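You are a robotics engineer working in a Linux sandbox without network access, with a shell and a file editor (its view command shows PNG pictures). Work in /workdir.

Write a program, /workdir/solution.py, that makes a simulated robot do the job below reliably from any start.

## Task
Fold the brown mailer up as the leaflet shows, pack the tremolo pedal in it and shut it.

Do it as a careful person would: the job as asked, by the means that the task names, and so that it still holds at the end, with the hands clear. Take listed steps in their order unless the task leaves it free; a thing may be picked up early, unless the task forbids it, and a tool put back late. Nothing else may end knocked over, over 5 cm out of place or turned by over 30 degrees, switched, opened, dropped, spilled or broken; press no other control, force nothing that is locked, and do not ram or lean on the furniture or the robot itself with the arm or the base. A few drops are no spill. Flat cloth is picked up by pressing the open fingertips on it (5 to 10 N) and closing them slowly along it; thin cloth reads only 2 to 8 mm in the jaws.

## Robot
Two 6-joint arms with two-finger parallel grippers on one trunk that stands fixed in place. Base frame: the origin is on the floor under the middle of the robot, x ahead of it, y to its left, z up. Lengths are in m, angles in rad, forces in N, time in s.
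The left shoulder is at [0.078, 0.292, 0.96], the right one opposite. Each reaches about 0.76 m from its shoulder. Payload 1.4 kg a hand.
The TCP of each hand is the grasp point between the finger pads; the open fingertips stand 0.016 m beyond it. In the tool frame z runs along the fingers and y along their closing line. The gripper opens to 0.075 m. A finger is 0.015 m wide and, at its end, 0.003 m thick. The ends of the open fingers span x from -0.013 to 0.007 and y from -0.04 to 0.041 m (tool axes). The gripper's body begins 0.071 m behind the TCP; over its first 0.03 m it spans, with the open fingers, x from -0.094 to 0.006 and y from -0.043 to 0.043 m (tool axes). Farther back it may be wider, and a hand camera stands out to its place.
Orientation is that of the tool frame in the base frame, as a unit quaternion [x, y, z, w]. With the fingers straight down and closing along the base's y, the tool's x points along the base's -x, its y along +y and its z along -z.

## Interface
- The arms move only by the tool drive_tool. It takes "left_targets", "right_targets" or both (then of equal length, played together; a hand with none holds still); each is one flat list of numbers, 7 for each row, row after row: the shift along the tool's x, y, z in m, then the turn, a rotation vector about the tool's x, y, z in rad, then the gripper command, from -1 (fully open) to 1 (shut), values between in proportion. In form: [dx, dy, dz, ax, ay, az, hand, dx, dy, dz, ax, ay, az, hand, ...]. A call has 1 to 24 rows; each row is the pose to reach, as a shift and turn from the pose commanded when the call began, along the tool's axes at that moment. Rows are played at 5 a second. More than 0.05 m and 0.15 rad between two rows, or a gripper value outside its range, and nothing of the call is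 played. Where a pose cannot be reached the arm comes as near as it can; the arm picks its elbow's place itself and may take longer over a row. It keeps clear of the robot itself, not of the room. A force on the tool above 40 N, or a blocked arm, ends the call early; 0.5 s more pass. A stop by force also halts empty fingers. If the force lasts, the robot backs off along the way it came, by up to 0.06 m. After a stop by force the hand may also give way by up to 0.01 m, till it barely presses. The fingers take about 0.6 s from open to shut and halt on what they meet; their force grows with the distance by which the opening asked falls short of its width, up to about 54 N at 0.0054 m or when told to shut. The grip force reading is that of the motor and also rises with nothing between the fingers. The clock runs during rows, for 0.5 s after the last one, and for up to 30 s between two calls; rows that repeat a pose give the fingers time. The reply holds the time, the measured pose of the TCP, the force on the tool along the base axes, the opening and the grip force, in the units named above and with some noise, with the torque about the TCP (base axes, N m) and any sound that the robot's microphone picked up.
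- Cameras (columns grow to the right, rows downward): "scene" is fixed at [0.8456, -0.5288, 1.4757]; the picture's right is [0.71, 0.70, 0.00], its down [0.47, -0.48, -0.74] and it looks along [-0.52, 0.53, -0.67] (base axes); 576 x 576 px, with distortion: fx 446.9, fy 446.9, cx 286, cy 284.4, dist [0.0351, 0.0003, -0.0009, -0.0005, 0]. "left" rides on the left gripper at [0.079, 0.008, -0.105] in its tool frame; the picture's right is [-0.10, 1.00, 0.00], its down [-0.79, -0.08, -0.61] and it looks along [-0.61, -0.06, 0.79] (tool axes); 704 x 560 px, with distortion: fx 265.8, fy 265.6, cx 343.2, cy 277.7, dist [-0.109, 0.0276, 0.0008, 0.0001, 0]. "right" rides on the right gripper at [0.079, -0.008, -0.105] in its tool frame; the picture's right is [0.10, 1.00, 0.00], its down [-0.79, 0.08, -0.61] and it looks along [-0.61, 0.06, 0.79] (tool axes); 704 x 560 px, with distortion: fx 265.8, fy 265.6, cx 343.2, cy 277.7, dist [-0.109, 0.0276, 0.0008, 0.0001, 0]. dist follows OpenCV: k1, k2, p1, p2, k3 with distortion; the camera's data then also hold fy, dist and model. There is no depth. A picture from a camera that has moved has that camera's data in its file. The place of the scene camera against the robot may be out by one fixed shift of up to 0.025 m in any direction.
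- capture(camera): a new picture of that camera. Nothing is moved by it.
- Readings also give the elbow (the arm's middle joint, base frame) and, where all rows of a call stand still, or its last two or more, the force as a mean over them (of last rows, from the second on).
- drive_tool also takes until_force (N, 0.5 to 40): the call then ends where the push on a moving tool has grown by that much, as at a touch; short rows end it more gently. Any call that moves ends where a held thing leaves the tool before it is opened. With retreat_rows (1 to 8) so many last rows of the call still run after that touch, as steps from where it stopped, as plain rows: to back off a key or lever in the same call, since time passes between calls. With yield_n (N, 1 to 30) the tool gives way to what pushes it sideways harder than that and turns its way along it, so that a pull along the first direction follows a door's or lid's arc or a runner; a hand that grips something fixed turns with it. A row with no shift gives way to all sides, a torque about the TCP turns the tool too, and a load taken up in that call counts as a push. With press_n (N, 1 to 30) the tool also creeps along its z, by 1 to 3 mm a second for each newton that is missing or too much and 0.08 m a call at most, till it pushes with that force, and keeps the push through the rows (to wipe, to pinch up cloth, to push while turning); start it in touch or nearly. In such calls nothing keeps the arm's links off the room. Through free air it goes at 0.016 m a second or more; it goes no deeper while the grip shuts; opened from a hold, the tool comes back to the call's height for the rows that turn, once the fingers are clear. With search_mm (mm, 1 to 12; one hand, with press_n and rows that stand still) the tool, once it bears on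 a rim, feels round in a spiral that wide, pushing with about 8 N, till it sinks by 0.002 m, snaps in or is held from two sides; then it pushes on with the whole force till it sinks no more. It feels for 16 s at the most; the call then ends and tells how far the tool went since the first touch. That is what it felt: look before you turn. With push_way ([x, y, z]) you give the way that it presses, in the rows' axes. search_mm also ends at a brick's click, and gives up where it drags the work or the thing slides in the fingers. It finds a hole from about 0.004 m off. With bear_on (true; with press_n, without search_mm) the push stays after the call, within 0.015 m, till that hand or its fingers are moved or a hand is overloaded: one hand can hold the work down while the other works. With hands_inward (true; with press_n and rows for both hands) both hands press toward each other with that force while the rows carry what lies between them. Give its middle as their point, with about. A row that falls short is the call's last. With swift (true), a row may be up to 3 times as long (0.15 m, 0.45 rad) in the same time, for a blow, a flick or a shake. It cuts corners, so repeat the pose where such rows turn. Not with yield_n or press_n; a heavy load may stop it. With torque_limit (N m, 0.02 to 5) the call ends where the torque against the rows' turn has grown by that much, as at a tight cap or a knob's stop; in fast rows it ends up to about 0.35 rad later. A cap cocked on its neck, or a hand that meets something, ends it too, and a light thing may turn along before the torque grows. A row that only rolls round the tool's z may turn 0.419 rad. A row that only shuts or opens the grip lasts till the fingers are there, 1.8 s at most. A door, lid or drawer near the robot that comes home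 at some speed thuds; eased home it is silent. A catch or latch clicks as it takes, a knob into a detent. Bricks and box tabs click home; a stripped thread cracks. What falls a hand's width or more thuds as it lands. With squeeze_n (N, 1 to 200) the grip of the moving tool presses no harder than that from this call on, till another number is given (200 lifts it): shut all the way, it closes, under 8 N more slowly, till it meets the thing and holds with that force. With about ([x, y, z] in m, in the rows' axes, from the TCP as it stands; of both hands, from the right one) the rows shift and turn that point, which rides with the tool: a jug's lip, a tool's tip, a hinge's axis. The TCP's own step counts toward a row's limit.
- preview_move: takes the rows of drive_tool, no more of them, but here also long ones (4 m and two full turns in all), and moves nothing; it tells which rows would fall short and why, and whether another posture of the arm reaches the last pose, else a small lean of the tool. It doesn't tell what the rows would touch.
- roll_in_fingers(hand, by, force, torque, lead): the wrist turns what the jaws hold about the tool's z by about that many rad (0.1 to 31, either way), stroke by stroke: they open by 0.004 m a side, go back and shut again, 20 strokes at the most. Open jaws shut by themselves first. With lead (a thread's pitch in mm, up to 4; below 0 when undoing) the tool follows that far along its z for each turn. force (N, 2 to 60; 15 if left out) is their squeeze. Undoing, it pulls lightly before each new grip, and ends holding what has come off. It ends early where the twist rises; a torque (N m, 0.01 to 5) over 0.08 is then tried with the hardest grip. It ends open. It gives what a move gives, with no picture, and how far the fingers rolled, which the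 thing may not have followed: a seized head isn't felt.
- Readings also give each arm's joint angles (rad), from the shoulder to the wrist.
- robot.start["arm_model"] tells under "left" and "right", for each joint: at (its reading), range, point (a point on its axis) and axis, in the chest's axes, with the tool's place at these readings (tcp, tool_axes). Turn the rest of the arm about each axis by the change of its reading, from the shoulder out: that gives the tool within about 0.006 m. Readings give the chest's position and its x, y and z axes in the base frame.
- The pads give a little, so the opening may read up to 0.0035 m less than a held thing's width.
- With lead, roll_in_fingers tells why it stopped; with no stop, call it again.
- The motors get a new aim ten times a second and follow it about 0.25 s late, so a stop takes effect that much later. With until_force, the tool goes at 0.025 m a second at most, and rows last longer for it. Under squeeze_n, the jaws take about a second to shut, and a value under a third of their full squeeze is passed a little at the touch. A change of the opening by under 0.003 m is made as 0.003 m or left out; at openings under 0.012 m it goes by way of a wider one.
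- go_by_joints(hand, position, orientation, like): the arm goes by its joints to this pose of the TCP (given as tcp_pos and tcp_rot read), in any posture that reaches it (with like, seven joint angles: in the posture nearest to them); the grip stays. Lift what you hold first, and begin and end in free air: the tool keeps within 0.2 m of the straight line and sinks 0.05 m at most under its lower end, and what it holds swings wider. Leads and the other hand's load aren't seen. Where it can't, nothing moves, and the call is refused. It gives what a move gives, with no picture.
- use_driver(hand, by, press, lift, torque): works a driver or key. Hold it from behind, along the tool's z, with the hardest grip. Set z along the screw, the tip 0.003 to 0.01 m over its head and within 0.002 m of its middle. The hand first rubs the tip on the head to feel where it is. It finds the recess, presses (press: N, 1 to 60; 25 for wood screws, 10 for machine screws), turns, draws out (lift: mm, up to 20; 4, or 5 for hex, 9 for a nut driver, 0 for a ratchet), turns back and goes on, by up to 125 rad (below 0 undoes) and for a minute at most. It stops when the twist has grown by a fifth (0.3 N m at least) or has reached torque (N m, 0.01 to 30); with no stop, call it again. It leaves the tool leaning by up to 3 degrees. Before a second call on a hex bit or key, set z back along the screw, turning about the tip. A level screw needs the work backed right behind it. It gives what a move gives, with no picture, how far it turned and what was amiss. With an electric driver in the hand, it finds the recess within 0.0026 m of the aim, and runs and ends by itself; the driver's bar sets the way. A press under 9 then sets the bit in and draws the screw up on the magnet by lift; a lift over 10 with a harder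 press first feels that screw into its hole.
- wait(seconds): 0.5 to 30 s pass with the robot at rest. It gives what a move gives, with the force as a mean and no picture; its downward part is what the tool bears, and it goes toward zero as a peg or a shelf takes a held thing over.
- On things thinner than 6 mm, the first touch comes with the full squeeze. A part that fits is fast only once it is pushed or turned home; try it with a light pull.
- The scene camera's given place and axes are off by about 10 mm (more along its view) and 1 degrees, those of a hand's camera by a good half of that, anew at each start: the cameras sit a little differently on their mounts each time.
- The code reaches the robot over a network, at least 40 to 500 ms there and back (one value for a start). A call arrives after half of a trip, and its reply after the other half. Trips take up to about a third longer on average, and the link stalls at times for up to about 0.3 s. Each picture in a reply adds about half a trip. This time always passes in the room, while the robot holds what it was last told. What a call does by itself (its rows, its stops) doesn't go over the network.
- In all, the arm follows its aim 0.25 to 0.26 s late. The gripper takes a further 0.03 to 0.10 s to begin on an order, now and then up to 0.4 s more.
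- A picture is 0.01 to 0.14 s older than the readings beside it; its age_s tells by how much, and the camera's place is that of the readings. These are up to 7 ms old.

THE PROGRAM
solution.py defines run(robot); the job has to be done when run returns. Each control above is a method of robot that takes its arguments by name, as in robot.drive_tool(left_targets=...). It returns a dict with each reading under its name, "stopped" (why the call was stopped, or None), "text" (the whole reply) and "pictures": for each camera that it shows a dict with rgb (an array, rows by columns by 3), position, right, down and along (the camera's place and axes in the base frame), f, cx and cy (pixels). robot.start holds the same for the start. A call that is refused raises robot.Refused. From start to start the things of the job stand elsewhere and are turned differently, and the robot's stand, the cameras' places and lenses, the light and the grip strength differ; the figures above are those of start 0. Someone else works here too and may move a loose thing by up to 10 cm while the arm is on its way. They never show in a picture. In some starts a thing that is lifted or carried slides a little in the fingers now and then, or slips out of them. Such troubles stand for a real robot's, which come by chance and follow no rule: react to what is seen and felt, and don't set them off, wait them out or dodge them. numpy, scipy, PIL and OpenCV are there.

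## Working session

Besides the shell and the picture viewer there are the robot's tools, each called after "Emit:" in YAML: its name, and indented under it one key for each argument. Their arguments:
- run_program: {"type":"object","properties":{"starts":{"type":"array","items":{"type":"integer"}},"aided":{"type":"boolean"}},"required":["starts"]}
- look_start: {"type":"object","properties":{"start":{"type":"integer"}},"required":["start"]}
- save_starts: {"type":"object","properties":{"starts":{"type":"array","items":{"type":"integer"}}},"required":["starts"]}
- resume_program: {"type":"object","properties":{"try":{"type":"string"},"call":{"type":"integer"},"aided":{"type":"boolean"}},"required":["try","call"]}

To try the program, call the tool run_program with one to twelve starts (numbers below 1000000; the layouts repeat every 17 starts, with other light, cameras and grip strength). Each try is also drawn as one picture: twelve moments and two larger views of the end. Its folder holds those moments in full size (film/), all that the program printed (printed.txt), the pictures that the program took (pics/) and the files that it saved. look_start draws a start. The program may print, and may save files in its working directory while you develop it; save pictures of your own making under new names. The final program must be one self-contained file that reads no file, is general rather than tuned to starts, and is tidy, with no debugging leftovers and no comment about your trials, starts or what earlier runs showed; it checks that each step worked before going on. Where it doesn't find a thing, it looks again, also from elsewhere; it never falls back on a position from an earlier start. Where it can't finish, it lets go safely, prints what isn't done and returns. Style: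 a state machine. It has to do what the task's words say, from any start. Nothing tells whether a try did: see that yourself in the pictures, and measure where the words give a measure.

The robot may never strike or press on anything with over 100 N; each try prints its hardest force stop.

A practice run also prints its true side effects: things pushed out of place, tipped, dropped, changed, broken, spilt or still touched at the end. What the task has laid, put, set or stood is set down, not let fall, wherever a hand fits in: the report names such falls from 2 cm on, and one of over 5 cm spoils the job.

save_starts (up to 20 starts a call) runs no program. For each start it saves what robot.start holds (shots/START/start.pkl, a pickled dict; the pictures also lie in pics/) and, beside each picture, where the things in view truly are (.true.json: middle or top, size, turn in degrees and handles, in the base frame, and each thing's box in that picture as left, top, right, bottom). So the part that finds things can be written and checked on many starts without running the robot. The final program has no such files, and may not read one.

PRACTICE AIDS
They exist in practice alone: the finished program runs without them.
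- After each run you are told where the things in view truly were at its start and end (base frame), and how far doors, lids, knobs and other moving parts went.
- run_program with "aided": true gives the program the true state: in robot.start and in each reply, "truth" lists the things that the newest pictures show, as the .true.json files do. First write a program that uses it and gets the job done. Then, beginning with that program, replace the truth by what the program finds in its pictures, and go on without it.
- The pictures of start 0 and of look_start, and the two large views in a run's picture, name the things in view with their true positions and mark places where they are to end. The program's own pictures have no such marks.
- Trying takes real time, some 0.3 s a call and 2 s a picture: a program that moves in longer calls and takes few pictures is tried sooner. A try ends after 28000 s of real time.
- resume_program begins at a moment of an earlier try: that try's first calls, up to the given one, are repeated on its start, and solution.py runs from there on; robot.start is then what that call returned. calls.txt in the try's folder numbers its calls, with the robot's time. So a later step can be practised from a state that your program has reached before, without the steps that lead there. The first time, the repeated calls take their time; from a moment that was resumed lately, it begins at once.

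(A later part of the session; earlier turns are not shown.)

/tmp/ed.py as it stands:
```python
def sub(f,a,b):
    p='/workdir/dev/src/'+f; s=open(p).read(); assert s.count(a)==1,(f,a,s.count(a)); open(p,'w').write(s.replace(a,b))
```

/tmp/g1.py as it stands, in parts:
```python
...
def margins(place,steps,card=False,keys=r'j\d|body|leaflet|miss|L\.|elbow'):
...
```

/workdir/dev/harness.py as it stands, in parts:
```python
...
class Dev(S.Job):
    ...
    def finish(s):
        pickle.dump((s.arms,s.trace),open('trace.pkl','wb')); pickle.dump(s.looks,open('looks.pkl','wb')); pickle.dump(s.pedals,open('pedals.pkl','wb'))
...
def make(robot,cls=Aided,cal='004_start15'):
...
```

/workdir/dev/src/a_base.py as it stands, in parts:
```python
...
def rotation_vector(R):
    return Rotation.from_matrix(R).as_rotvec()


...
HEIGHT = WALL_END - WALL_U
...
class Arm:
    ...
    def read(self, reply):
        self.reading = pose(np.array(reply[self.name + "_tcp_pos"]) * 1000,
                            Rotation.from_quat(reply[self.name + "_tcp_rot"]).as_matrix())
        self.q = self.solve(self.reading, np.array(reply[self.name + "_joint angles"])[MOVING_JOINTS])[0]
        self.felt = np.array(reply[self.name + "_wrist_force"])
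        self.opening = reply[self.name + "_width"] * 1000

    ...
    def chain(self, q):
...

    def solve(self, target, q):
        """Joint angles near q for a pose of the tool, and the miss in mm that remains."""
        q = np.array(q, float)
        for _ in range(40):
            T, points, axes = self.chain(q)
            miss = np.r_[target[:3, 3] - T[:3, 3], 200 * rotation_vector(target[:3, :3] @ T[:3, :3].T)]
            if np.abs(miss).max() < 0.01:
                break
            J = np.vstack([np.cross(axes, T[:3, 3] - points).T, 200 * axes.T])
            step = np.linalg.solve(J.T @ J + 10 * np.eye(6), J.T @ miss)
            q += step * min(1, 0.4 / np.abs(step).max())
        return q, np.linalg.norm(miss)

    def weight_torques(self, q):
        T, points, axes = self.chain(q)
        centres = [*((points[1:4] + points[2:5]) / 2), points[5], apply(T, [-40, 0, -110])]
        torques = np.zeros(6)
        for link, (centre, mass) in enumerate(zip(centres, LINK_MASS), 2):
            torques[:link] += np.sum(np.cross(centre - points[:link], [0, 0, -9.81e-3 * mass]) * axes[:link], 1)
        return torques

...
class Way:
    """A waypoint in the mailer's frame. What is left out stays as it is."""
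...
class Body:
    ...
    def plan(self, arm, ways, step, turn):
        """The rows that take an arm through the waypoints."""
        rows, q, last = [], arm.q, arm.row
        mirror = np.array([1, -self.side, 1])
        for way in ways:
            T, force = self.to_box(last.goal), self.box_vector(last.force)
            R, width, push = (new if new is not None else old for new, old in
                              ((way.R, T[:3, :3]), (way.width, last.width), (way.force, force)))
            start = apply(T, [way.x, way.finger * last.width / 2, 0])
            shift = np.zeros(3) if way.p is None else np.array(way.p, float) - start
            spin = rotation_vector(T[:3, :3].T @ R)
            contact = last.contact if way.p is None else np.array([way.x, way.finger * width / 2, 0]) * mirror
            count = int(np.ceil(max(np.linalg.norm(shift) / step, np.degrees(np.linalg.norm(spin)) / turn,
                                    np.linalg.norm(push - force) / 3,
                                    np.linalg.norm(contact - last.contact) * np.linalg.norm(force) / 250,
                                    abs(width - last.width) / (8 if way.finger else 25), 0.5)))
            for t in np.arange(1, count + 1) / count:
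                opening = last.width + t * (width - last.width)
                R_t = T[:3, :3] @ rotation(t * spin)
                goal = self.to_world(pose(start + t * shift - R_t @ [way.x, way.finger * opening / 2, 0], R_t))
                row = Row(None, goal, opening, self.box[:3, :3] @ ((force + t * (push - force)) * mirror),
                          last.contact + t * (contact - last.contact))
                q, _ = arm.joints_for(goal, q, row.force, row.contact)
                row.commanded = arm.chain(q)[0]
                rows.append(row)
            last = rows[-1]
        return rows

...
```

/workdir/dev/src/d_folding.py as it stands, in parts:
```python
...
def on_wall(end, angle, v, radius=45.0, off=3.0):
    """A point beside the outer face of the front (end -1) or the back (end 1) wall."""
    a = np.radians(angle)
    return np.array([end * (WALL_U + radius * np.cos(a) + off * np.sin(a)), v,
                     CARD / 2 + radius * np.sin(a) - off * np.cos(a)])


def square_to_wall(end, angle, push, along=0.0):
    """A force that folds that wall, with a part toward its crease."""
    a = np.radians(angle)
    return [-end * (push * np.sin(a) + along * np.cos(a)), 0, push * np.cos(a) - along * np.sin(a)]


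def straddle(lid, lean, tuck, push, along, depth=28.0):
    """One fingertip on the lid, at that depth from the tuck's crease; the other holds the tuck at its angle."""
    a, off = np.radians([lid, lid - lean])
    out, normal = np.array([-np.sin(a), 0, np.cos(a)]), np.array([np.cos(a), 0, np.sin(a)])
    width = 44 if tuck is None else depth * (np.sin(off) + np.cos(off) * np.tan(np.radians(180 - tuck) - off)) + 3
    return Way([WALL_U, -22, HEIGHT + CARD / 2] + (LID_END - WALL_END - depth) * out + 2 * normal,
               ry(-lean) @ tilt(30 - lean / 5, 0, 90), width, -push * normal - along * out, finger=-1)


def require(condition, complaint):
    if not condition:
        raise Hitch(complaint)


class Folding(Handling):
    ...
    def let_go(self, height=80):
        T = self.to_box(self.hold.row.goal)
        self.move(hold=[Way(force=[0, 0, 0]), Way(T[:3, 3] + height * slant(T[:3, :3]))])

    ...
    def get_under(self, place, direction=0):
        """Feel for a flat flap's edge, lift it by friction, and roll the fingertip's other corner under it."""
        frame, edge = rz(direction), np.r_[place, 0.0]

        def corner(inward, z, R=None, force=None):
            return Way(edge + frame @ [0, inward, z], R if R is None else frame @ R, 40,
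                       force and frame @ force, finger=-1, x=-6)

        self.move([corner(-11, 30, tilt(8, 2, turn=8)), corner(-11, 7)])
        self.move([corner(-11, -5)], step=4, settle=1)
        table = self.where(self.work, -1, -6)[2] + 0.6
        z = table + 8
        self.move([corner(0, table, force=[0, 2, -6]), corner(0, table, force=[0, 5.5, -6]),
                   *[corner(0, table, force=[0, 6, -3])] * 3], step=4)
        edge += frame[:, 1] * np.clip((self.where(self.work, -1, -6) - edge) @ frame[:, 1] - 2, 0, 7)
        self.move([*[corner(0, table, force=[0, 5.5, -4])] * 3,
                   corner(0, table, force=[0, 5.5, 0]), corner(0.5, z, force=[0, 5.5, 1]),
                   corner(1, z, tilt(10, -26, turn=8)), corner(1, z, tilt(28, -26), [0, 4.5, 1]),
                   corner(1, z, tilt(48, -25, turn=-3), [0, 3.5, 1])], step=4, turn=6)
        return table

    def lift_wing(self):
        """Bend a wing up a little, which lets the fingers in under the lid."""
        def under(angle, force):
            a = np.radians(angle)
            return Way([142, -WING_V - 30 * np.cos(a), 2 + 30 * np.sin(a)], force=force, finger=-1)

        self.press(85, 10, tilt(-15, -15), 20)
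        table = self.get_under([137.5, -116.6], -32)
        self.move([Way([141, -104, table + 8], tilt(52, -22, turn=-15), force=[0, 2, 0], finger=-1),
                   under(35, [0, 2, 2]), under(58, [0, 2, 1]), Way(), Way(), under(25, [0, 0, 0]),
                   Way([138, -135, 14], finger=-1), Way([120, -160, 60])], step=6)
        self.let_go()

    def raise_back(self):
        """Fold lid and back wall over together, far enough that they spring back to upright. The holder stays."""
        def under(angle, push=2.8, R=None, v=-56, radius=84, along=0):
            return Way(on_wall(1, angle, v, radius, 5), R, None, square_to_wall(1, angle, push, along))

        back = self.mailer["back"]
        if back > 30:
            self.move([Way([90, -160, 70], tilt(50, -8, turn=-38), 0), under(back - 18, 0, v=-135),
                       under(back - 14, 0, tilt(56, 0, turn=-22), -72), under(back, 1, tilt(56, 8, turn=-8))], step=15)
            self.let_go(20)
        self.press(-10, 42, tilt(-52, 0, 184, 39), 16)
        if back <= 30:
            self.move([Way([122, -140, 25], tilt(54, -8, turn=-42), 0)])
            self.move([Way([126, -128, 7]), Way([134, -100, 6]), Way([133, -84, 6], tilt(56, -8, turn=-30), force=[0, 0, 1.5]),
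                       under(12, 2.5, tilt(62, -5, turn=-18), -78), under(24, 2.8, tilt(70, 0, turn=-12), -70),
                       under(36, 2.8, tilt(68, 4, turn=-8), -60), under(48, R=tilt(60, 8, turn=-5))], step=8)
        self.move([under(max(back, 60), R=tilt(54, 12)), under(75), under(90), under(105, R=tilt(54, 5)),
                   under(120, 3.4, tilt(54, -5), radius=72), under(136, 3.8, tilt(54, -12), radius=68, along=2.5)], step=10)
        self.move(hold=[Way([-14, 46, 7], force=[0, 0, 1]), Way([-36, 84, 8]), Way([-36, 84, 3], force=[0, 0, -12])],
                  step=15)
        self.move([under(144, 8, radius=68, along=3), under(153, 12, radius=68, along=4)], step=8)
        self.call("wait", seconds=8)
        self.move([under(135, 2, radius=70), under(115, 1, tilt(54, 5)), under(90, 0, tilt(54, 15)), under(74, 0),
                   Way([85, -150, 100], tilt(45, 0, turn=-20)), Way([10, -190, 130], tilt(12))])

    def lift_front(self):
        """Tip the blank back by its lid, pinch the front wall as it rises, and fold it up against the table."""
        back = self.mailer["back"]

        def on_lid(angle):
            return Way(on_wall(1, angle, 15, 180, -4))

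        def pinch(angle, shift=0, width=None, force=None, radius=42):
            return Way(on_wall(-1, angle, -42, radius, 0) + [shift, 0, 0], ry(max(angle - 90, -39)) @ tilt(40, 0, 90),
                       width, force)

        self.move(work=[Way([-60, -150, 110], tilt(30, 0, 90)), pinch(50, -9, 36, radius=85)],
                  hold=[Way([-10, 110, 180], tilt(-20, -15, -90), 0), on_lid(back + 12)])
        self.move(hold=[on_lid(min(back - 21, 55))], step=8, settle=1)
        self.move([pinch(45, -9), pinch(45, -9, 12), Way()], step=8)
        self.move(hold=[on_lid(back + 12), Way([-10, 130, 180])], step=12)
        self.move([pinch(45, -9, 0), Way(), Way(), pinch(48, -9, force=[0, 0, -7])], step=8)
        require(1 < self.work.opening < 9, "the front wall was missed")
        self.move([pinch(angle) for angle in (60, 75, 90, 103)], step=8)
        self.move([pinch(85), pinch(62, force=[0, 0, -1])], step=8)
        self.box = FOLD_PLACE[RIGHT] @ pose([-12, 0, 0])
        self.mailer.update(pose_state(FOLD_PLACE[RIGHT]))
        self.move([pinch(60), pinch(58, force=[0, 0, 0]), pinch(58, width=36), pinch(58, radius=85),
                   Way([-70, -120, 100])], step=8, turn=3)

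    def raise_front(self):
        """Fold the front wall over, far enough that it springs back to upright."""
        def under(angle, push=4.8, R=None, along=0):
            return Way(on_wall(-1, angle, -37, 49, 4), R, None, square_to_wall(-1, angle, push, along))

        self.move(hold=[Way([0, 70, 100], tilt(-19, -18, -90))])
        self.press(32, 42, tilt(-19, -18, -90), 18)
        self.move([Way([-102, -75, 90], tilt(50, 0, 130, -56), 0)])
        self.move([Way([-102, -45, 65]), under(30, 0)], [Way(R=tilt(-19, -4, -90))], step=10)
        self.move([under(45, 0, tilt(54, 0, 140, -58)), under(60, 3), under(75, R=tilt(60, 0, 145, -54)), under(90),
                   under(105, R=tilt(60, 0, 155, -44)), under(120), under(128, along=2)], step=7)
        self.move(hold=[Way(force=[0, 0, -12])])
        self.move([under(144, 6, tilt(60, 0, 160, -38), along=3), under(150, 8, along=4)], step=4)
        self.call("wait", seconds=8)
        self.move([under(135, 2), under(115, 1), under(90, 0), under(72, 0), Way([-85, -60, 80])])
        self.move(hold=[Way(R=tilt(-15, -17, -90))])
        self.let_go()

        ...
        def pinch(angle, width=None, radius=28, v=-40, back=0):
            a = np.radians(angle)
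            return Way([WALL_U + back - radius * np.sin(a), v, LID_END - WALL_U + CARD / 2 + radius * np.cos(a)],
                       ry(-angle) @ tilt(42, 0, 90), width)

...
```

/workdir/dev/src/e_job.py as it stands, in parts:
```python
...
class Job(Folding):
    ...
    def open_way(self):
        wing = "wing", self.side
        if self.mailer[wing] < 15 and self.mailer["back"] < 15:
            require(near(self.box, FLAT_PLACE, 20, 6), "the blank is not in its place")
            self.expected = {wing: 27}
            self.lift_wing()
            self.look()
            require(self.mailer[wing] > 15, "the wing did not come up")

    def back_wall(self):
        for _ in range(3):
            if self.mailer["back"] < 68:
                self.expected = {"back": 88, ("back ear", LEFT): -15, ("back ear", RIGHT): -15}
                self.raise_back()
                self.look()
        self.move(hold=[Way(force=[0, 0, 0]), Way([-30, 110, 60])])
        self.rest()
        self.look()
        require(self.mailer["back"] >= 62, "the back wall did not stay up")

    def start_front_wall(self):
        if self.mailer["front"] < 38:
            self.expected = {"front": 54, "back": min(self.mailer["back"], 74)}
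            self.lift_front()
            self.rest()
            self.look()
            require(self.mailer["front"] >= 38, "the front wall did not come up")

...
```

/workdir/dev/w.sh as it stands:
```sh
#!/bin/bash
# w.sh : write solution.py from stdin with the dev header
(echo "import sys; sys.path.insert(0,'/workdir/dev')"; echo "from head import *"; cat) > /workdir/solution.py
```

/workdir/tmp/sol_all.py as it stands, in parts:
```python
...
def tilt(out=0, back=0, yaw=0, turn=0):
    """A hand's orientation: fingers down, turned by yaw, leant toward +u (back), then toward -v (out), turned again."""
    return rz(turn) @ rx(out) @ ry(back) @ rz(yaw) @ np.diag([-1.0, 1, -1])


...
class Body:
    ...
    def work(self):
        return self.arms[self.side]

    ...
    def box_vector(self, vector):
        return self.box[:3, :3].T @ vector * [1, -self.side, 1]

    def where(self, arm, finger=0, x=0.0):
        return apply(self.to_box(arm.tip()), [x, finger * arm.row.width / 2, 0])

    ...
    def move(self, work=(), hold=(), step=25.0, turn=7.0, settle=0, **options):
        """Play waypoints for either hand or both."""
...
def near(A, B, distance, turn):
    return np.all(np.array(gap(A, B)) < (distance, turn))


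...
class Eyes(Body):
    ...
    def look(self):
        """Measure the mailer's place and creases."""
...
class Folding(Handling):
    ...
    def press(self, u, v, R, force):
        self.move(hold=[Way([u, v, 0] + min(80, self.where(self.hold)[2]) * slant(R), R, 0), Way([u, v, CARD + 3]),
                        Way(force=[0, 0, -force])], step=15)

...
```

Emit:
resume_program:
  try: "087_start57"
  call: 132
  aided: true

```text
start 57: the program ran to its end; ended at 299 s after 43 calls; force stops 0; side effects: pedal box back is still touched; picture: runs/091_start57/film.png
truly, at the start (base frame, m): brown mailer middle [0.429, 0.17, 0.741], turned -67.0 degrees; tremolo pedal middle [0.464, -0.172, 0.756], turned 69.0 degrees; brown mailer inside top [0.433, 0.172, 0.743], turned -67.0 degrees; brown mailer left front ear middle [0.322, 0.232, 0.741], turned to -0.0 degrees (shut 90.0, open 0.0); brown mailer front wall middle [0.36, 0.14, 0.741], turned to 0.0 degrees (shut 90.0, open 0.0); brown mailer left outer wall middle [0.385, 0.273, 0.741], turned to -0.0 degrees (shut 90.0, open 0.0); brown mailer left wall top middle [0.372, 0.303, 0.741], turned to -0.0 degrees (shut 90.0, open 0.0); brown mailer left inner wall middle [0.359, 0.332, 0.741], turned to -0.0 degrees (shut 90.0, open 0.0); brown mailer left back ear middle [0.457, 0.291, 0.741], turned to 0.0 degrees (shut 90.0, open 0.0); brown mailer back wall middle [0.499, 0.2, 0.741], turned to -0.0 degrees (shut 90.0, open 0.0); brown mailer right front ear middle [0.401, 0.049, 0.741], turned to -0.0 degrees (shut 90.0, open 0.0); brown mailer right outer wall middle [0.474, 0.067, 0.741], turned to -0.0 degrees (shut 90.0, open 0.0); brown mailer right back ear middle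 [0.537, 0.108, 0.741], turned to 0.0 degrees (shut 90.0, open 0.0); brown mailer right wall top middle [0.487, 0.037, 0.741], turned to -0.0 degrees (shut 90.0, open 0.0); brown mailer left lid wing middle [0.529, 0.315, 0.741], turned to 0.0 degrees (shut 90.0, open 0.0); brown mailer lid middle [0.567, 0.23, 0.741], turned to -0.0 degrees (shut 90.0, open 0.0)
truly, at the end (base frame, m): brown mailer middle [0.417, 0.054, 0.742], turned -87.0 degrees; tremolo pedal middle [0.637, -0.176, 0.756], turned 10.0 degrees; brown mailer inside top [0.42, 0.054, 0.743], turned -87.0 degrees; brown mailer back wall middle [0.492, 0.058, 0.741], turned to 0.0 degrees (shut 90.0, open 0.0); brown mailer left lid wing middle [0.56, 0.155, 0.742], turned to 0.8 degrees (shut 90.0, open 0.0); brown mailer left back ear middle [0.485, 0.158, 0.742], turned to 0.3 degrees (shut 90.0, open 0.0); brown mailer lid middle [0.566, 0.062, 0.742], turned to 0.2 degrees (shut 90.0, open 0.0); brown mailer right back ear middle [0.496, -0.042, 0.742], turned to 0.2 degrees (shut 90.0, open 0.0); brown mailer right lid wing middle [0.571, -0.03, 0.742], turned to 0.3 degrees (shut 90.0, open 0.0); brown mailer right outer wall middle [0.423, -0.058, 0.742], turned to 0.2 degrees (shut 90.0, open 0.0); brown mailer tuck flap middle [0.636, 0.066, 0.742], turned to 0.0 degrees (shut 90.0, open 0.0); brown mailer left outer wall middle [0.41, 0.166, 0.742], turned to 0.0 degrees (shut 90.0, open 0.0); brown mailer left wall top middle [0.408, 0.199, 0.742], turned to -0.4 degrees (shut 90.0, open 0.0); brown mailer right wall top middle [0.425, -0.091, 0.742], turned to -0.3 degrees (shut 90.0, open 0.0); brown mailer front wall middle [0.341, 0.05, 0.742], turned to 0.3 degrees (shut 90.0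, open 0.0); brown mailer left inner wall middle [0.407, 0.23, 0.742], turned to 0.4 degrees (shut 90.0, open 0.0)
truly, parts that move: brown mailer left front ear turns from 90 (shut) to 0 (open) degrees: -0 at the start, -0 to -0 on the way, -0 at the end; brown mailer front wall turns from 90 (shut) to 0 (open) degrees: 0 at the start, 0 to 0.3 on the way, 0.3 at the end; brown mailer left outer wall turns from 90 (shut) to 0 (open) degrees: -0 at the start, -0 to 0.1 on the way, 0 at the end; brown mailer left wall top turns from 90 (shut) to 0 (open) degrees: -0 at the start, -0.4 to -0 on the way, -0.4 at the end; brown mailer left inner wall turns from 90 (shut) to 0 (open) degrees: -0 at the start, -0 to 0.4 on the way, 0.4 at the end; brown mailer left back ear turns from 90 (shut) to 0 (open) degrees: 0 at the start, 0 to 0.3 on the way, 0.3 at the end; brown mailer back wall turns from 90 (shut) to 0 (open) degrees: -0 at the start, -0 to -0 on the way, 0 at the end; brown mailer right front ear turns from 90 (shut) to 0 (open) degrees: -0 at the start, -0 to 0.2 on the way, 0.2 at the end
```

```bash
cd /workdir; cat runs/091_start57/log.txt
```

```text
    same edge [-1.2  8.3  2.1] [ 0.4 -3.1  1.2] lw 0.1
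    same roll [ 1.  29.4 17.8] [ 0.4  0.6 -1.2] lw 0.1
    same lean [ 0.9 13.9 21.8] [0.4 0.2 0.6] lw 0.1
    same rest [-2.8 -9.4 29.1] [-1.6 -2.1  0.3] lw 0.1
    low edge [-0.1 12.   1.9] [ 0.8 -1.4  3.2] lw 0.0
    low roll [ 0.6 28.  13.4] [ 0.7  0.9 -1.5] lw 0.2
    low lean [-0.9 11.8 16.5] [0.  0.1 0.8] lw 0.2
    low rest [-1.8 -9.7 30.5] [-1.6 -1.8  0.3] lw 0.2
    pivot edge [ 1.7 14.9  1.8] [-1.5 -2.3  2.7] lw -0.1
    pivot roll [-0.7  7.3  7.8] [-0.3 -3.   3.6] lw 7.1
    pivot lean [-2.7  4.8  7.8] [-0.1 -2.8  2.3] lw 7.0
    pivot rest [-2.2 -9.8 29.4] [-2.4 -1.1 -0.4] lw 0.9
    hard edge [ 0.7 15.2  1.9] [-0.9 -2.6  2. ] lw 0.0
    hard roll [ 3.6 39.  21.4] [ 1.9  1.5 -0.8] lw 0.1
    hard lean [ 0.7 13.6 22. ] [-0.8  0.1  1.1] lw 0.1
    hard rest [ -1.9 -10.2  29.8] [-1.2 -0.8 -0.1] lw 0.1
    pivot-noadapt edge [ 0.8 15.7  1.7] [ 2.3 -0.   3.8] lw 0.0
    pivot-noadapt roll [-0.2 24.1 11.8] [ 0.4  1.8 -0.6] lw -0.0
    pivot-noadapt lean [-2.6  9.5 12.8] [-0.1  0.2  0.3] lw -0.0
    pivot-noadapt rest [-1.6 -9.7 29.7] [-0.9 -2.2 -0.2] lw -0.0
    pivot hard edge [-0.5 13.9  1.8] [-1.3 -3.8  4. ] lw -0.0
    pivot hard roll [ 1.1 14.8  9.5] [ 2.6 -1.2 -1.2] lw 8.5
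    pivot hard lean [-1.   9.5 13.3] [0.2 1.  1. ] lw 0.8
    pivot hard rest [-1.6 -9.5 29.2] [-1.6 -2.1  0.5] lw 0.8
```

```bash
cd /workdir; cat /tmp/f3.py; cat /tmp/g1.py; cat > /tmp/exp1.py <<'E'
def run(robot):
    j=make(robot,cls=Dev,cal=None); j.side=1; j.verbose=False
    try:
        j.press(175, 20, tilt(-20, -20), 20)
        frame=S.rz(-32)
        for name,dz,fy,fz,lean,together in VAR:
            edge=np.array([137.5,-116.6,0]); j.box=j.tbox.copy()
            def corner(inward, z, R=None, force=None):
                return Way(edge + frame @ [0, inward, z], R if R is None else frame @ R, 40, force and frame @ force, finger=-1, x=-6)
            def st(tag): return ' %s %s %s lw%.1f'%(tag, np.round(frame.T@(j.where(j.work,-1,-6)-edge)).astype(int),np.round(frame.T@j.box_vector(j.work.felt)).astype(int)[1:],j.tang['wing',1])
            j.move([corner(-11, 30, tilt(lean, 2, turn=8),[0,0,0]), corner(-11, 7)])
            j.move([corner(-11, -5)], step=4, settle=1)
            table = j.where(j.work, -1, -6)[2] + 0.6; z=table+dz
            j.move([corner(0, table, force=[0, 2, -6]), corner(0, table, force=[0, 5.5, -6]),*[corner(0, table, force=[0, 6, -3])] * 3], step=4); o=st('edge')
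            edge += frame[:, 1] * np.clip((j.where(j.work, -1, -6) - edge) @ frame[:, 1] - 2, 0, 7)
            W=[corner(0, table, force=[0, fy, -4])]*2
            W+=[corner(0, table, force=[0, fy, fz-1])] if together else [corner(0, table, force=[0, fy, 0]), corner(0.5, z, force=[0, fy, fz])]
            W+=[corner(1, z, tilt(lean+2, -26, turn=8),[0,fy,fz])]
            j.move(W,step=4,turn=6); o+=st('roll')
            j.move([corner(1, z, tilt(28, -26), [0, 4.5, fz]),corner(1, z, tilt(48, -25, turn=-3), [0, 3.5, fz])],step=4,turn=6); o+=st('lean')
            j.move([corner(-15,8,None,[0,0,0]),corner(-11, 30, tilt(8, 2, turn=8))]); j.say(name,o,'rest',j.tang['wing',1],err(j,T=j.box))
            j.move([corner(15,30),corner(15,2,None,[0,0,-6]),Way(),corner(15,30,None,[0,0,0])],step=10)
    finally: j.finish()
E
(echo "VAR=(('same',8,5.5,1,8,0),('same soft',8,4,1,8,0),('pivot',5.7,5.5,-1,8,1),('pivot soft',5.7,4,-1,8,1),('pivot hard',5.7,7,-1,8,1),('pivot lean',5.7,5.5,-1,18,1),('same lean',8,5.5,1,18,0),('pivot0',5.7,5.5,0,8,1))"; cat /tmp/exp1.py) | dev/w.sh
```

```text
"whole job with a fake robot: syntax and clearances"
import sys; sys.path.insert(0,'/workdir/dev')
from clear import *
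os.chdir('/workdir/tmp')
j=make(Fake(15),cls=Dev,cal=None); j.verbose=False; j.side=-1
j.rawbox=j.tbox=j.box=S.FLAT_PLACE; j.ttilt=(0,0); j.mailer.update(S.pose_state(j.tbox)); j.calibrated=True
S.require=lambda *a:None
def look():
    j.mailer.update(j.expected); j.expected={}; j.tbox=j.box=S.state_pose(j.mailer)
j.look=look; j.carry=lambda w,**k:j.move(w,**k); j.spot_pedal=lambda:True
class P:
    def sample(s,*a): return np.zeros(3)
    def project(s,*a): return 0
j.lastpic=P(); j.picture=lambda *a:P(); j.pedal=dict(x=620,y=-175,turn=-78)
j.rest(); state='open way'
while state:
    j.side,m,state,_=S.STATES[state]; getattr(j,m)()
    if m in('side_locked',): pass
j.side=-1; j.lid(); j.adrift=True; j.recover()
print(j.time)
check(j.arms,j.trace,card=False)
"margins of the early strokes against the blank's place"
import sys,io,re,contextlib; sys.path.insert(0,'/workdir/dev')
from clear import *
os.chdir('/workdir/tmp')
S.require=lambda *a:None
def margins(place,steps,card=False,keys=r'j\d|body|leaflet|miss|L\.|elbow'):
    j=make(Fake(15),cls=Dev,cal=None); j.verbose=False; j.look=lambda *a,**k:None
    j.rawbox=j.tbox=j.box=S.flat_pose(*place); j.ttilt=(0,0); j.mailer.update(S.pose_state(j.tbox)); j.tang={}; j.rest()
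    for side,name,*ang in steps:
        j.side=side
        if ang: j.mailer.update(ang[0])
        getattr(j,name)()
    b=io.StringIO()
    with contextlib.redirect_stdout(b): check(j.arms,j.trace,card=card)
    W={}
    for l in b.getvalue().split('\n'):
        if not l: continue
        c,tag,rest=l.split(' ',2)
        for it in rest.split('; '):
            k,v=it.rsplit(' ',1)
            if re.search(keys,k): W[tag+':'+k]=min(W.get(tag+':'+k,99),int(v))
    dev=max(np.linalg.norm((r[0]@S.TIP)[:3,3]-r[2][:3,3]) for t in j.trace for rows in t['rows'].values() for r in rows)
    return 'dev%.0f '%dev+'; '.join('%s %d'%kv for kv in W.items())
if __name__=='__main__':
  for place in eval(sys.argv[1]):
    print(place,margins(place,eval(sys.argv[2])))
```

Emit:
resume_program:
  try: "087_start57"
  call: 132
  aided: true

```text
start 57: the program crashed; ended at 294 s after 41 calls; force stops 1, the hardest at 40 N; side effects: pedal box lid is still touched; pedal box left dust is still touched; picture: runs/092_start57/film.png
truly, at the start (base frame, m): brown mailer middle [0.429, 0.17, 0.741], turned -67.0 degrees; tremolo pedal middle [0.464, -0.172, 0.756], turned 69.0 degrees; brown mailer inside top [0.433, 0.172, 0.743], turned -67.0 degrees; brown mailer left front ear middle [0.322, 0.232, 0.741], turned to -0.0 degrees (shut 90.0, open 0.0); brown mailer front wall middle [0.36, 0.14, 0.741], turned to 0.0 degrees (shut 90.0, open 0.0); brown mailer left outer wall middle [0.385, 0.273, 0.741], turned to -0.0 degrees (shut 90.0, open 0.0); brown mailer left wall top middle [0.372, 0.303, 0.741], turned to -0.0 degrees (shut 90.0, open 0.0); brown mailer left inner wall middle [0.359, 0.332, 0.741], turned to -0.0 degrees (shut 90.0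, open 0.0); brown mailer left back ear middle [0.457, 0.291, 0.741], turned to 0.0 degrees (shut 90.0, open 0.0); brown mailer back wall middle [0.499, 0.2, 0.741], turned to -0.0 degrees (shut 90.0, open 0.0); brown mailer right front ear middle [0.401, 0.049, 0.741], turned to -0.0 degrees (shut 90.0, open 0.0); brown mailer right outer wall middle [0.474, 0.067, 0.741], turned to -0.0 degrees (shut 90.0, open 0.0); brown mailer right back ear middle [0.537, 0.108, 0.741], turned to 0.0 degrees (shut 90.0, open 0.0); brown mailer right wall top middle [0.487, 0.037, 0.741], turned to -0.0 degrees (shut 90.0, open 0.0); brown mailer left lid wing middle [0.529, 0.315, 0.741], turned to 0.0 degrees (shut 90.0, open 0.0); brown mailer lid middle [0.567, 0.23, 0.741], turned to -0.0 degrees (shut 90.0, open 0.0)
truly, at the end (base frame, m): brown mailer middle [0.427, 0.077, 0.742], turned -94.0 degrees; tremolo pedal middle [0.637, -0.176, 0.756], turned 10.0 degrees; brown mailer inside top [0.431, 0.077, 0.743], turned -94.0 degrees; brown mailer left lid wing middle [0.581, 0.16, 0.746], turned to 11.6 degrees (shut 90.0, open 0.0); brown mailer lid middle [0.576, 0.068, 0.741], turned to 0.1 degrees (shut 90.0, open 0.0); brown mailer right lid wing middle [0.57, -0.025, 0.742], turned to 0.5 degrees (shut 90.0, open 0.0); brown mailer left back ear middle [0.506, 0.172, 0.742], turned to 0.5 degrees (shut 90.0, open 0.0); brown mailer back wall middle [0.502, 0.072, 0.742], turned to -0.1 degrees (shut 90.0, open 0.0); brown mailer tuck flap middle [0.646, 0.063, 0.742], turned to 0.2 degrees (shut 90.0, open 0.0); brown mailer right back ear middle [0.494, -0.028, 0.742], turned to 0.5 degrees (shut 90.0, open 0.0); brown mailer left outer wall middle [0.433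, 0.189, 0.742], turned to 0.0 degrees (shut 90.0, open 0.0); brown mailer left wall top middle [0.435, 0.221, 0.742], turned to -0.4 degrees (shut 90.0, open 0.0); brown mailer left inner wall middle [0.437, 0.253, 0.742], turned to 0.4 degrees (shut 90.0, open 0.0); brown mailer right outer wall middle [0.42, -0.035, 0.742], turned to 0.5 degrees (shut 90.0, open 0.0); brown mailer right wall top middle [0.418, -0.068, 0.742], turned to -0.3 degrees (shut 90.0, open 0.0); brown mailer right inner wall middle [0.416, -0.099, 0.742], turned to 0.3 degrees (shut 90.0, open 0.0)
truly, parts that move: brown mailer left front ear turns from 90 (shut) to 0 (open) degrees: -0 at the start, -0 to -0 on the way, -0 at the end; brown mailer front wall turns from 90 (shut) to 0 (open) degrees: 0 at the start, 0 to 0 on the way, 0 at the end; brown mailer left outer wall turns from 90 (shut) to 0 (open) degrees: -0 at the start, -0 to 0.1 on the way, 0 at the end; brown mailer left wall top turns from 90 (shut) to 0 (open) degrees: -0 at the start, -0.4 to -0 on the way, -0.4 at the end; brown mailer left inner wall turns from 90 (shut) to 0 (open) degrees: -0 at the start, -0 to 0.4 on the way, 0.4 at the end; brown mailer left back ear turns from 90 (shut) to 0 (open) degrees: 0 at the start, 0 to 0.5 on the way, 0.5 at the end; brown mailer back wall turns from 90 (shut) to 0 (open) degrees: -0 at the start, -0.1 to -0 on the way, -0.1 at the end; brown mailer right front ear turns from 90 (shut) to 0 (open) degrees: -0 at the start, -0 to 0.1 on the way, 0.1 at the end
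Traceback (most recent call last):
  File "solution.py", line 23, in run
    j.move([corner(1, z, tilt(28, -26), [0, 4.5, fz]),corner(1, z, tilt(48, -25, turn=-3), [0, 3.5, fz])],step=4,turn=6); o+=st('lean')
    ~~~~~~^^^^^^^^^^^^^^^^^^^^^^^^^^^^^^^^^^^^^^^^^^^^^^^^^^^^^^^^^^^^^^^^^^^^^^^^^^^^^^^^^^^^^^^^^^^^^^^^^^^^^^^^^^^^^^
  File "/workdir/dev/harness.py", line 45, in move
    return s.move1(work,hold,**k)
           ~~~~~~~^^^^^^^^^^^^^^^
  File "/workdir/dev/harness.py", line 47, in move1
    s.last={}; a0=dict(s.tang); ok=super().move(work,hold,**k)
                                   ~~~~~~~~~~~~^^^^^^^^^^^^^^^
  File "/workdir/tmp/sol_all.py", line 366, in move
    raise Hitch(trouble)
sol.Hitch: stopped in row 6 (left hand): the force on the tool passed its limit at 40 N (the readings are from after the stop); the commanded pose is now the measured one
```

```bash
cd /workdir; cat runs/092_start57/log.txt
```

```text
same  edge [-1  9  2] [-3  3] lw-0.0 roll [-1  3 10] [-4 -1] lw7.9 lean [ 0  2 10] [-3 -1] lw11.1 rest 2.5 [-1.2, -1.9, 1.0]
same soft  edge [0 9 2] [-2  5] lw0.1 roll [-3  0  9] [-2  0] lw8.7 lean [-1  3  9] [-2 -2] lw12.1 rest 2.7 [-1.0, 0.1, 0.0]
pivot  edge [1 9 2] [-1  5] lw0.4 roll [-2  1  7] [-4  3] lw7.5 lean [0 2 8] [-5  2] lw11.0 rest 2.7 [-0.1, -1.0, 1.0]
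pivot soft  edge [-2  8  2] [-3  4] lw0.3 roll [-6 -3  5] [-3  5] lw7.6 lean [0 1 7] [-3  2] lw10.2 rest 2.8 [-1.1, -0.9, 0.0]
pivot hard  edge [-1  9  2] [-3  5] lw0.5 roll [0 4 7] [-3 -1] lw9.9 lean [-2  4  7] [-4  4] lw2.5 rest 2.5 [-4.3, -5.8, 3.0]
   !! stopped in row 6 (left hand): the force on the tool passed its limit at 40 N (the readings are from after the stop); the commanded pose is now the measured one
```

```bash
cd /workdir; python3 - <<'E'
import sys; sys.path.insert(0,'/tmp')
from ed import sub
# edge finding, gentler push, holder in line
sub('d_folding.py','''                   *[corner(0, table, force=[0, 6, -3])] * 3], step=4)''','''                   *[corner(0, table, force=[0, 5.5, -3])] * 3], step=4)''')
sub('d_folding.py','''        self.move([*[corner(0, table, force=[0, 5.5, -4])] * 3,
                   corner(0, table, force=[0, 5.5, 0]), corner(0.5, z, force=[0, 5.5, 1]),
''','''        self.move([*[corner(0, table, force=[0, 5, -4])] * 2, corner(0, table, force=[0, 5, 0]), corner(0.5, z, force=[0, 5, 1]),
''')
sub('d_folding.py','self.press(85, 10, tilt(-15, -15), 20)','self.press(172, 20, tilt(-20, -20), 20)')
# back wall in two strokes
s=open('/workdir/dev/src/d_folding.py').read()
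a=s.index('    def raise_back(self):'); b=s.index('        self.move(hold=[Way([-14, 46, 7]')
s=s[:a]+'''    def start_back(self):
        """Get under the lid by way of the wing, and start the back crease. The holder stays."""
        self.press(32, 42, tilt(-19, -18, -90), 20)
        self.move([Way([122, -140, 25], tilt(54, -8, turn=-42), 0)])
        self.move([Way([126, -128, 7]), Way([134, -100, 6]), Way([133, -84, 6], tilt(56, -8, turn=-30), force=[0, 0, 1.5]),
                   under_lid(12, 2.5, tilt(62, -5, turn=-18), -78), under_lid(24, 2.8, tilt(70, 0, turn=-12), -70),
                   under_lid(36, 2.8, tilt(68, 4, turn=-8), -62), under_lid(48, R=tilt(60, 8, turn=-5), v=-60),
                   under_lid(70, v=-60)], step=8)
        self.move([under_lid(45, 0.5, tilt(56, 8, turn=-8)), under_lid(24, 0, tilt(56, 0, turn=-22), -66),
                   under_lid(22, 0, tilt(50, -8, turn=-38), -135), Way([90, -165, 70]), Way([10, -190, 130], tilt(12))])

    def raise_back(self):
        """Fold lid and back wall over together, far enough that they spring back to upright. The holder stays."""
        back = self.mailer["back"]
        self.move([Way([90, -160, 70], tilt(50, -8, turn=-38), 0), under_lid(back - 18, 0, v=-135),
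                   under_lid(back - 14, 0, tilt(56, 0, turn=-22), -72), under_lid(back - 10, 0),
                   under_lid(back, 1, tilt(56, 8, turn=-8))], step=15)
        self.let_go(20)
        self.press(-10, 42, tilt(-52, 0, 184, 39), 17)
        self.move([under(max(back, 60), R=tilt(54, 12)), under(75), under(90), under(105, R=tilt(54, 5)),
                   under(120, 3.4, tilt(54, -5), radius=72), under(136, 3.8, tilt(54, -12), radius=68, along=2.5)], step=10)
'''+s[b:]
a=s.index('        self.move([under(max(back, 60)'); b=s.index('    def lift_front(self):')
s=s[:a]+s[a:b].replace('under(','under_lid(')+s[b:]
s=s.replace('''def straddle(''','''def under_lid(angle, push=2.8, R=None, v=-56, radius=84, along=0):
    """The fingertips behind the lid, folding the back wall by it."""
    return Way(on_wall(1, angle, v, radius, 5), R, None, square_to_wall(1, angle, push, along))


def straddle(''')
open('/workdir/dev/src/d_folding.py','w').write(s)
sub('e_job.py','''        if self.mailer[wing] < 15 and self.mailer["back"] < 15:
            require(near(self.box, FLAT_PLACE, 20, 6), "the blank is not in its place")
            self.expected''','''        if self.mailer["back"] < 15:
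            require(near(self.box, FLAT_PLACE, 20, 6), "the blank is not in its place")
        if self.mailer[wing] < 15 and self.mailer["back"] < 15:
            self.expected''')
sub('e_job.py','''        for _ in range(3):
            if self.mailer["back"] < 68:''','''        if self.mailer["back"] < 24:
            self.expected = {"back": 38, ("wing", self.side): 36}
            self.start_back()
            self.look()
            require(self.mailer["back"] >= 24, "the lid did not come up")
        for _ in range(3):
            if self.mailer["back"] < 68:''')
# joint limits
sub('a_base.py','''    def solve(self, target, q):
        """Joint angles near q for a pose of the tool, and the miss in mm that remains."""''','''    def solve(self, target, q, free=1, lever=200):
        """Joint angles near q for a pose of the tool, and the miss in mm that remains; turns count as at that lever."""''')
sub('a_base.py','200 * rotation_vector(target','lever * rotation_vector(target')
sub('a_base.py','J = np.vstack([np.cross(axes, T[:3, 3] - points).T, 200 * axes.T])','J = np.vstack([np.cross(axes, T[:3, 3] - points).T, lever * axes.T]) * free')
sub('a_base.py','''    def weight_torques(''','''    def within_limits(self, q):
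        """Joint angles like q inside their ranges; the tool keeps its place rather than its orientation."""
        target, free = self.chain(q)[0], np.ones(6, bool)
        low, high = self.limits.T + [[0.02], [-0.02]]
        while np.any((q < low) | (q > high)):
            free &= (q > low) & (q < high)
            q = self.solve(target, np.clip(q, low, high), free, 40)[0]
        return q

    def weight_torques(''')
sub('a_base.py','row.commanded = arm.chain(q)[0]','row.commanded = arm.chain(arm.within_limits(q))[0]')
# front
sub('d_folding.py','''        back = self.mailer["back"]

        def on_lid(angle):''','''        back, rise = self.mailer["back"], 0.7 * self.mailer["front"]

        def on_lid(angle):''')
sub('d_folding.py','''        self.move([Way([-102, -75, 90], tilt(50, 0, 130, -56), 0)])
        self.move([Way([-102, -45, 65]), under(30, 0)], [Way(R=tilt(-19, -4, -90))], step=10)
''','''        front = min(self.mailer["front"], 48)
        edge = on_wall(-1, front, -42, HEIGHT + 9, 6)
        self.move([Way([edge[0] - 8, -75, 90], tilt(50, 0, 130, -56), 0)])
        self.move([Way(edge + [-8, -3, 25]), Way(edge - [0, 0, 5]), under(max(front - 18, 9), 0), under(30, 0)],
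                  [Way(R=tilt(-19, -4, -90))], step=10)
''')
E
grep -n "rise\|pinch(" dev/src/d_folding.py | head -20; cat > /tmp/m1.py <<'E'
import sys; sys.path.insert(0,'/tmp')
from g1 import *
for place in ((390,55,9),(400,65,14),(380,45,4),(405,55,0),(390,55,-8)):
    print(place,margins(place,[(1,'lift_wing'),(1,'start_back'),(1,'raise_back',{'back':38})]))
for place in ((400,78,8),(385,70,8),(390,55,9),(400,90,14)):
  for f in (50,19):
    print(place,f,margins(place,[(-1,'raise_front',{'back':75,'front':f})]))
E
python3 /tmp/m1.py
```

```text
146:        """Tip the blank back by its lid, pinch the front wall as it rises, and fold it up against the table."""
147:        back, rise = self.mailer["back"], 0.7 * self.mailer["front"]
152:        def pinch(angle, shift=0, width=None, force=None, radius=42):
156:        self.move(work=[Way([-60, -150, 110], tilt(30, 0, 90)), pinch(50, -9, 36, radius=85)],
159:        self.move([pinch(45, -9), pinch(45, -9, 12), Way()], step=8)
161:        self.move([pinch(45, -9, 0), Way(), Way(), pinch(48, -9, force=[0, 0, -7])], step=8)
163:        self.move([pinch(angle) for angle in (60, 75, 90, 103)], step=8)
164:        self.move([pinch(85), pinch(62, force=[0, 0, -1])], step=8)
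167:        self.move([pinch(60), pinch(58, force=[0, 0, 0]), pinch(58, width=36), pinch(58, radius=85),
300:        def pinch(angle, width=None, radius=28, v=-40, back=0):
305:        self.move([Way([30, -120, 225], tilt(42, 0, 90), 40), pinch(0, radius=70, v=-75), pinch(0)], step=15)
306:        self.move([pinch(0, 0), Way(), Way()])
308:        self.move([pinch(25), pinch(50, back=5), pinch(72, back=18)], step=8)
310:        self.move([pinch(45), pinch(45, 30), pinch(42, radius=72, v=-60)], step=10)
(390, 55, 9) dev83 press:r miss -14; lift_wing:l.f11 leaflet -2; lift_wing:l.plate leaflet -4; let_go:r miss -14; start_back:l.plate leaflet -12; start_back:l.m5 leaflet -16; raise_back:l.m5 leaflet -6
(400, 65, 14) dev84 press:r miss -37; press:r j3 7; press:cmd r j3 0; get_under:l.f11 leaflet -8; get_under:l.plate leaflet -8; lift_wing:l.f11 leaflet -6; lift_wing:l.plate leaflet -8; let_go:r j3 7; let_go:r miss -37; let_go:cmd r j3 -4; start_back:l.plate leaflet -20; start_back:l.f11 leaflet -5; start_back:l.m5 leaflet -17; raise_back:l.plate leaflet -1; raise_back:l.m5 leaflet -12
(380, 45, 4) dev81 start_back:l.plate leaflet -3; start_back:l.m5 leaflet -13
(405, 55, 0) dev109 get_under:l.f11 leaflet -10; get_under:l.plate leaflet -12; lift_wing:l.f11 leaflet -20; lift_wing:l.plate leaflet -24; start_back:l.f11 leaflet -12; start_back:l.plate leaflet -26; start_back:l.f-11 leaflet -2; start_back:l.m5 leaflet -47; start_back:l.cyl leaflet -6; start_back:l.m6 leaflet -22; raise_back:l.plate leaflet -17; raise_back:l.f11 leaflet -5; raise_back:l.m5 leaflet -27; raise_back:l j4 4; raise_back:cmd l j5 1
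(390, 55, -8) dev74 get_under:l miss -10; get_under:l j3 8; lift_wing:l.plate leaflet -19; lift_wing:l.f11 leaflet -15; start_back:l.f11 leaflet -11; start_back:l.plate leaflet -20; start_back:l.m5 leaflet -50; start_back:l.m6 leaflet -21; start_back:l.cyl leaflet -1; start_back:l j4 7; raise_back:l.plate leaflet -14; raise_back:l.m5 leaflet -22; raise_back:l j4 -22; raise_back:l miss -20; raise_back:cmd l j4 -32; raise_back:l j3 -94; raise_back:cmd l j3 -94; raise_back:cmd r.m6 body 6
(400, 78, 8) 50 dev45 
(400, 78, 8) 19 dev45 
(385, 70, 8) 50 dev45 
(385, 70, 8) 19 dev45 
(390, 55, 9) 50 dev44 
(390, 55, 9) 19 dev44 
(400, 90, 14) 50 dev45 
(400, 90, 14) 19 dev45 
```

```bash
cd /workdir; python3 - <<'E'
import sys; sys.path.insert(0,'/tmp')
from ed import sub
sub('d_folding.py','under_lid(70, v=-60)]','under_lid(70, R=tilt(54, 12), v=-60)]')
sub('d_folding.py','self.press(172, 20, tilt(-20, -20), 20)','self.press(175, 15, tilt(-12, -15, -135), 20)')
sub('d_folding.py','''        def pinch(angle, shift=0, width=None, force=None, radius=42):
            return Way(on_wall(-1, angle, -42, radius, 0) + [shift, 0, 0], ry(max(angle - 90, -39)) @ tilt(40, 0, 90),
                       width, force)
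''','''        def pinch(angle, shift=0, width=None, force=None, radius=42):
            return Way(on_wall(-1, angle, -42, radius, 0) + shift, ry(max(angle - 90, -39)) @ tilt(40, 0, 90), width, force)
''')
sub('d_folding.py','back, rise = self.mailer["back"], 0.7 * self.mailer["front"]','back, tipped = self.mailer["back"], np.array([-4, 0, 0.7 * self.mailer["front"]])')
s=open('/workdir/dev/src/d_folding.py').read()
a=s.index('    def lift_front'); b=s.index('    def raise_front')
s=s[:a]+s[a:b].replace(', -9',', tipped').replace('pinch(48, tipped, force','pinch(48, [-4, 0, 0], force')+s[b:]
open('/workdir/dev/src/d_folding.py','w').write(s)
sub('e_job.py','if self.mailer["front"] < 38:','if self.mailer["front"] < 17:')
sub('e_job.py','require(self.mailer["front"] >= 38,','require(self.mailer["front"] >= 17,')
E
cat > /tmp/m1.py <<'E'
import sys; sys.path.insert(0,'/tmp')
from g1 import *
for place in ((390,55,9),(402,67,14),(378,43,4),(405,55,3)):
    print(place,margins(place,[(1,'lift_wing'),(1,'start_back'),(1,'raise_back',{'back':38})],keys=r'.'))
print(margins((390,55,9),[(-1,'lift_front',{'back':88})],keys='.'))
print(margins((400,78,8),[(-1,'raise_front',{'back':75,'front':17})],keys='.'))
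print(margins((400,78,8),[(-1,'raise_front',{'back':75,'front':50})],keys='.'))
E
python3 /tmp/m1.py; sed -n '/def lift_front/,/def flatten_wing/p' dev/src/d_folding.py
```

```text
(390, 55, 9) dev83 get_under:L.f-11 R.plate 0; get_under:L.plate R.plate 0; get_under:L.f-11 R.f-11 1; get_under:cmd L.plate R.m5 14; lift_wing:L.f-10 R.plate 7; lift_wing:l.f11 leaflet -2; lift_wing:l.plate leaflet -4; start_back:l.plate leaflet -12; start_back:l.m5 leaflet -16; raise_back:l.m5 leaflet -6
(402, 67, 14) dev84 press:r miss -24; get_under:l.f11 leaflet -10; get_under:l.plate leaflet -11; get_under:l.f-11 leaflet 0; get_under:L.f-11 R.plate 6; get_under:L.plate R.plate 0; get_under:cmd L.cam R.plate 8; lift_wing:l.f11 leaflet -9; lift_wing:l.plate leaflet -11; let_go:r miss -24; press:r j3 -113; press:cmd r j3 -113; start_back:l.plate leaflet -22; start_back:l.f11 leaflet -7; start_back:l.m6 leaflet -2; start_back:l.m5 leaflet -20; raise_back:l.plate leaflet -4; raise_back:l.m5 leaflet -14; let_go:r j3 -68; let_go:cmd r j3 -68; press:r.fore table -49; raise_back:r j3 -120; raise_back:r.fore table -57; raise_back:cmd r j3 -120
(378, 43, 4) dev80 get_under:L.f-11 R.plate 0; get_under:L.plate R.plate 0; get_under:L.f-11 R.f-11 1; get_under:cmd L.plate R.m5 14; lift_wing:L.f-10 R.plate 7; start_back:l.plate leaflet -1; start_back:l.m5 leaflet -10
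(405, 55, 3) dev83 get_under:l.f11 leaflet -10; get_under:l.plate leaflet -11; get_under:L.f-11 R.plate 0; get_under:L.plate R.plate 0; get_under:cmd L.plate R.m5 13; get_under:L.f-11 R.f-11 1; lift_wing:l.f11 leaflet -18; lift_wing:l.plate leaflet -21; lift_wing:L.f-10 R.plate 7; start_back:l.f11 leaflet -8; start_back:l.plate leaflet -25; start_back:l.m5 leaflet -41; start_back:l.cyl leaflet -4; start_back:l.m6 leaflet -18; raise_back:l.plate leaflet -13; raise_back:l.f11 leaflet -2; raise_back:l.m5 leaflet -24
    def lift_front(self):
        """Tip the blank back by its lid, pinch the front wall as it rises, and fold it up against the table."""
        back, tipped = self.mailer["back"], np.array([-4, 0, 0.7 * self.mailer["front"]])

        def on_lid(angle):
            return Way(on_wall(1, angle, 15, 180, -4))

        def pinch(angle, shift=0, width=None, force=None, radius=42):
            return Way(on_wall(-1, angle, -42, radius, 0) + shift, ry(max(angle - 90, -39)) @ tilt(40, 0, 90), width, force)

        self.move(work=[Way([-60, -150, 110], tilt(30, 0, 90)), pinch(50, tipped, 36, radius=85)],
                  hold=[Way([-10, 110, 180], tilt(-20, -15, tipped0), 0), on_lid(back + 12)])
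        self.move(hold=[on_lid(min(back - 21, 55))], step=8, settle=1)
        self.move([pinch(45, tipped), pinch(45, tipped, 12), Way()], step=8)
        self.move(hold=[on_lid(back + 12), Way([-10, 130, 180])], step=12)
        self.move([pinch(45, tipped, 0), Way(), Way(), pinch(48, [-4, 0, 0], force=[0, 0, -7])], step=8)
        require(1 < self.work.opening < 9, "the front wall was missed")
        self.move([pinch(angle) for angle in (60, 75, 90, 103)], step=8)
        self.move([pinch(85), pinch(62, force=[0, 0, -1])], step=8)
        self.box = FOLD_PLACE[RIGHT] @ pose([-12, 0, 0])
        self.mailer.update(pose_state(FOLD_PLACE[RIGHT]))
        self.move([pinch(60), pinch(58, force=[0, 0, 0]), pinch(58, width=36), pinch(58, radius=85),
                   Way([-70, -120, 100])], step=8, turn=3)

    def raise_front(self):
        """Fold the front wall over, far enough that it springs back to upright."""
        def under(angle, push=4.8, R=None, along=0):
            return Way(on_wall(-1, angle, -37, 49, 4), R, None, square_to_wall(-1, angle, push, along))

        self.move(hold=[Way([0, 70, 100], tilt(-19, -18, -90))])
        self.press(32, 42, tilt(-19, -18, -90), 18)
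        front = min(self.mailer["front"], 48)
        edge = on_wall(-1, front, -42, HEIGHT + 9, 6)
        self.move([Way([edge[0] - 8, -75, 90], tilt(50, 0, 130, -56), 0)])
        self.move([Way(edge + [-8, -3, 25]), Way(edge - [0, 0, 5]), under(max(front - 18, 9), 0), under(30, 0)],
                  [Way(R=tilt(-19, -4, -90))], step=10)
        self.move([under(45, 0, tilt(54, 0, 140, -58)), under(60, 3), under(75, R=tilt(60, 0, 145, -54)), under(90),
                   under(105, R=tilt(60, 0, 155, -44)), under(120), under(128, along=2)], step=7)
        self.move(hold=[Way(force=[0, 0, -12])])
        self.move([under(144, 6, tilt(60, 0, 160, -38), along=3), under(150, 8, along=4)], step=4)
        self.call("wait", seconds=8)
        self.move([under(135, 2), under(115, 1), under(90, 0), under(72, 0), Way([-85, -60, 80])])
        self.move(hold=[Way(R=tilt(-15, -17, -90))])
        self.let_go()

    def flatten_wing(self):Traceback (most recent call last):
  File "/tmp/m1.py", line 5, in <module>
    print(margins((390,55,9),[(-1,'lift_front',{'back':88})],keys='.'))
          ~~~~~~~^^^^^^^^^^^^^^^^^^^^^^^^^^^^^^^^^^^^^^^^^^^^^^^^^^^^^
  File "/tmp/g1.py", line 12, in margins
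    getattr(j,name)()
    ~~~~~~~~~~~~~~~^^
  File "/workdir/tmp/sol_all.py", line 1107, in lift_front
    hold=[Way([-10, 110, 180], tilt(-20, -15, tipped0), 0), on_lid(back + 12)])
                                              ^^^^^^^
NameError: name 'tipped0' is not defined. Did you mean: 'tipped'?
```

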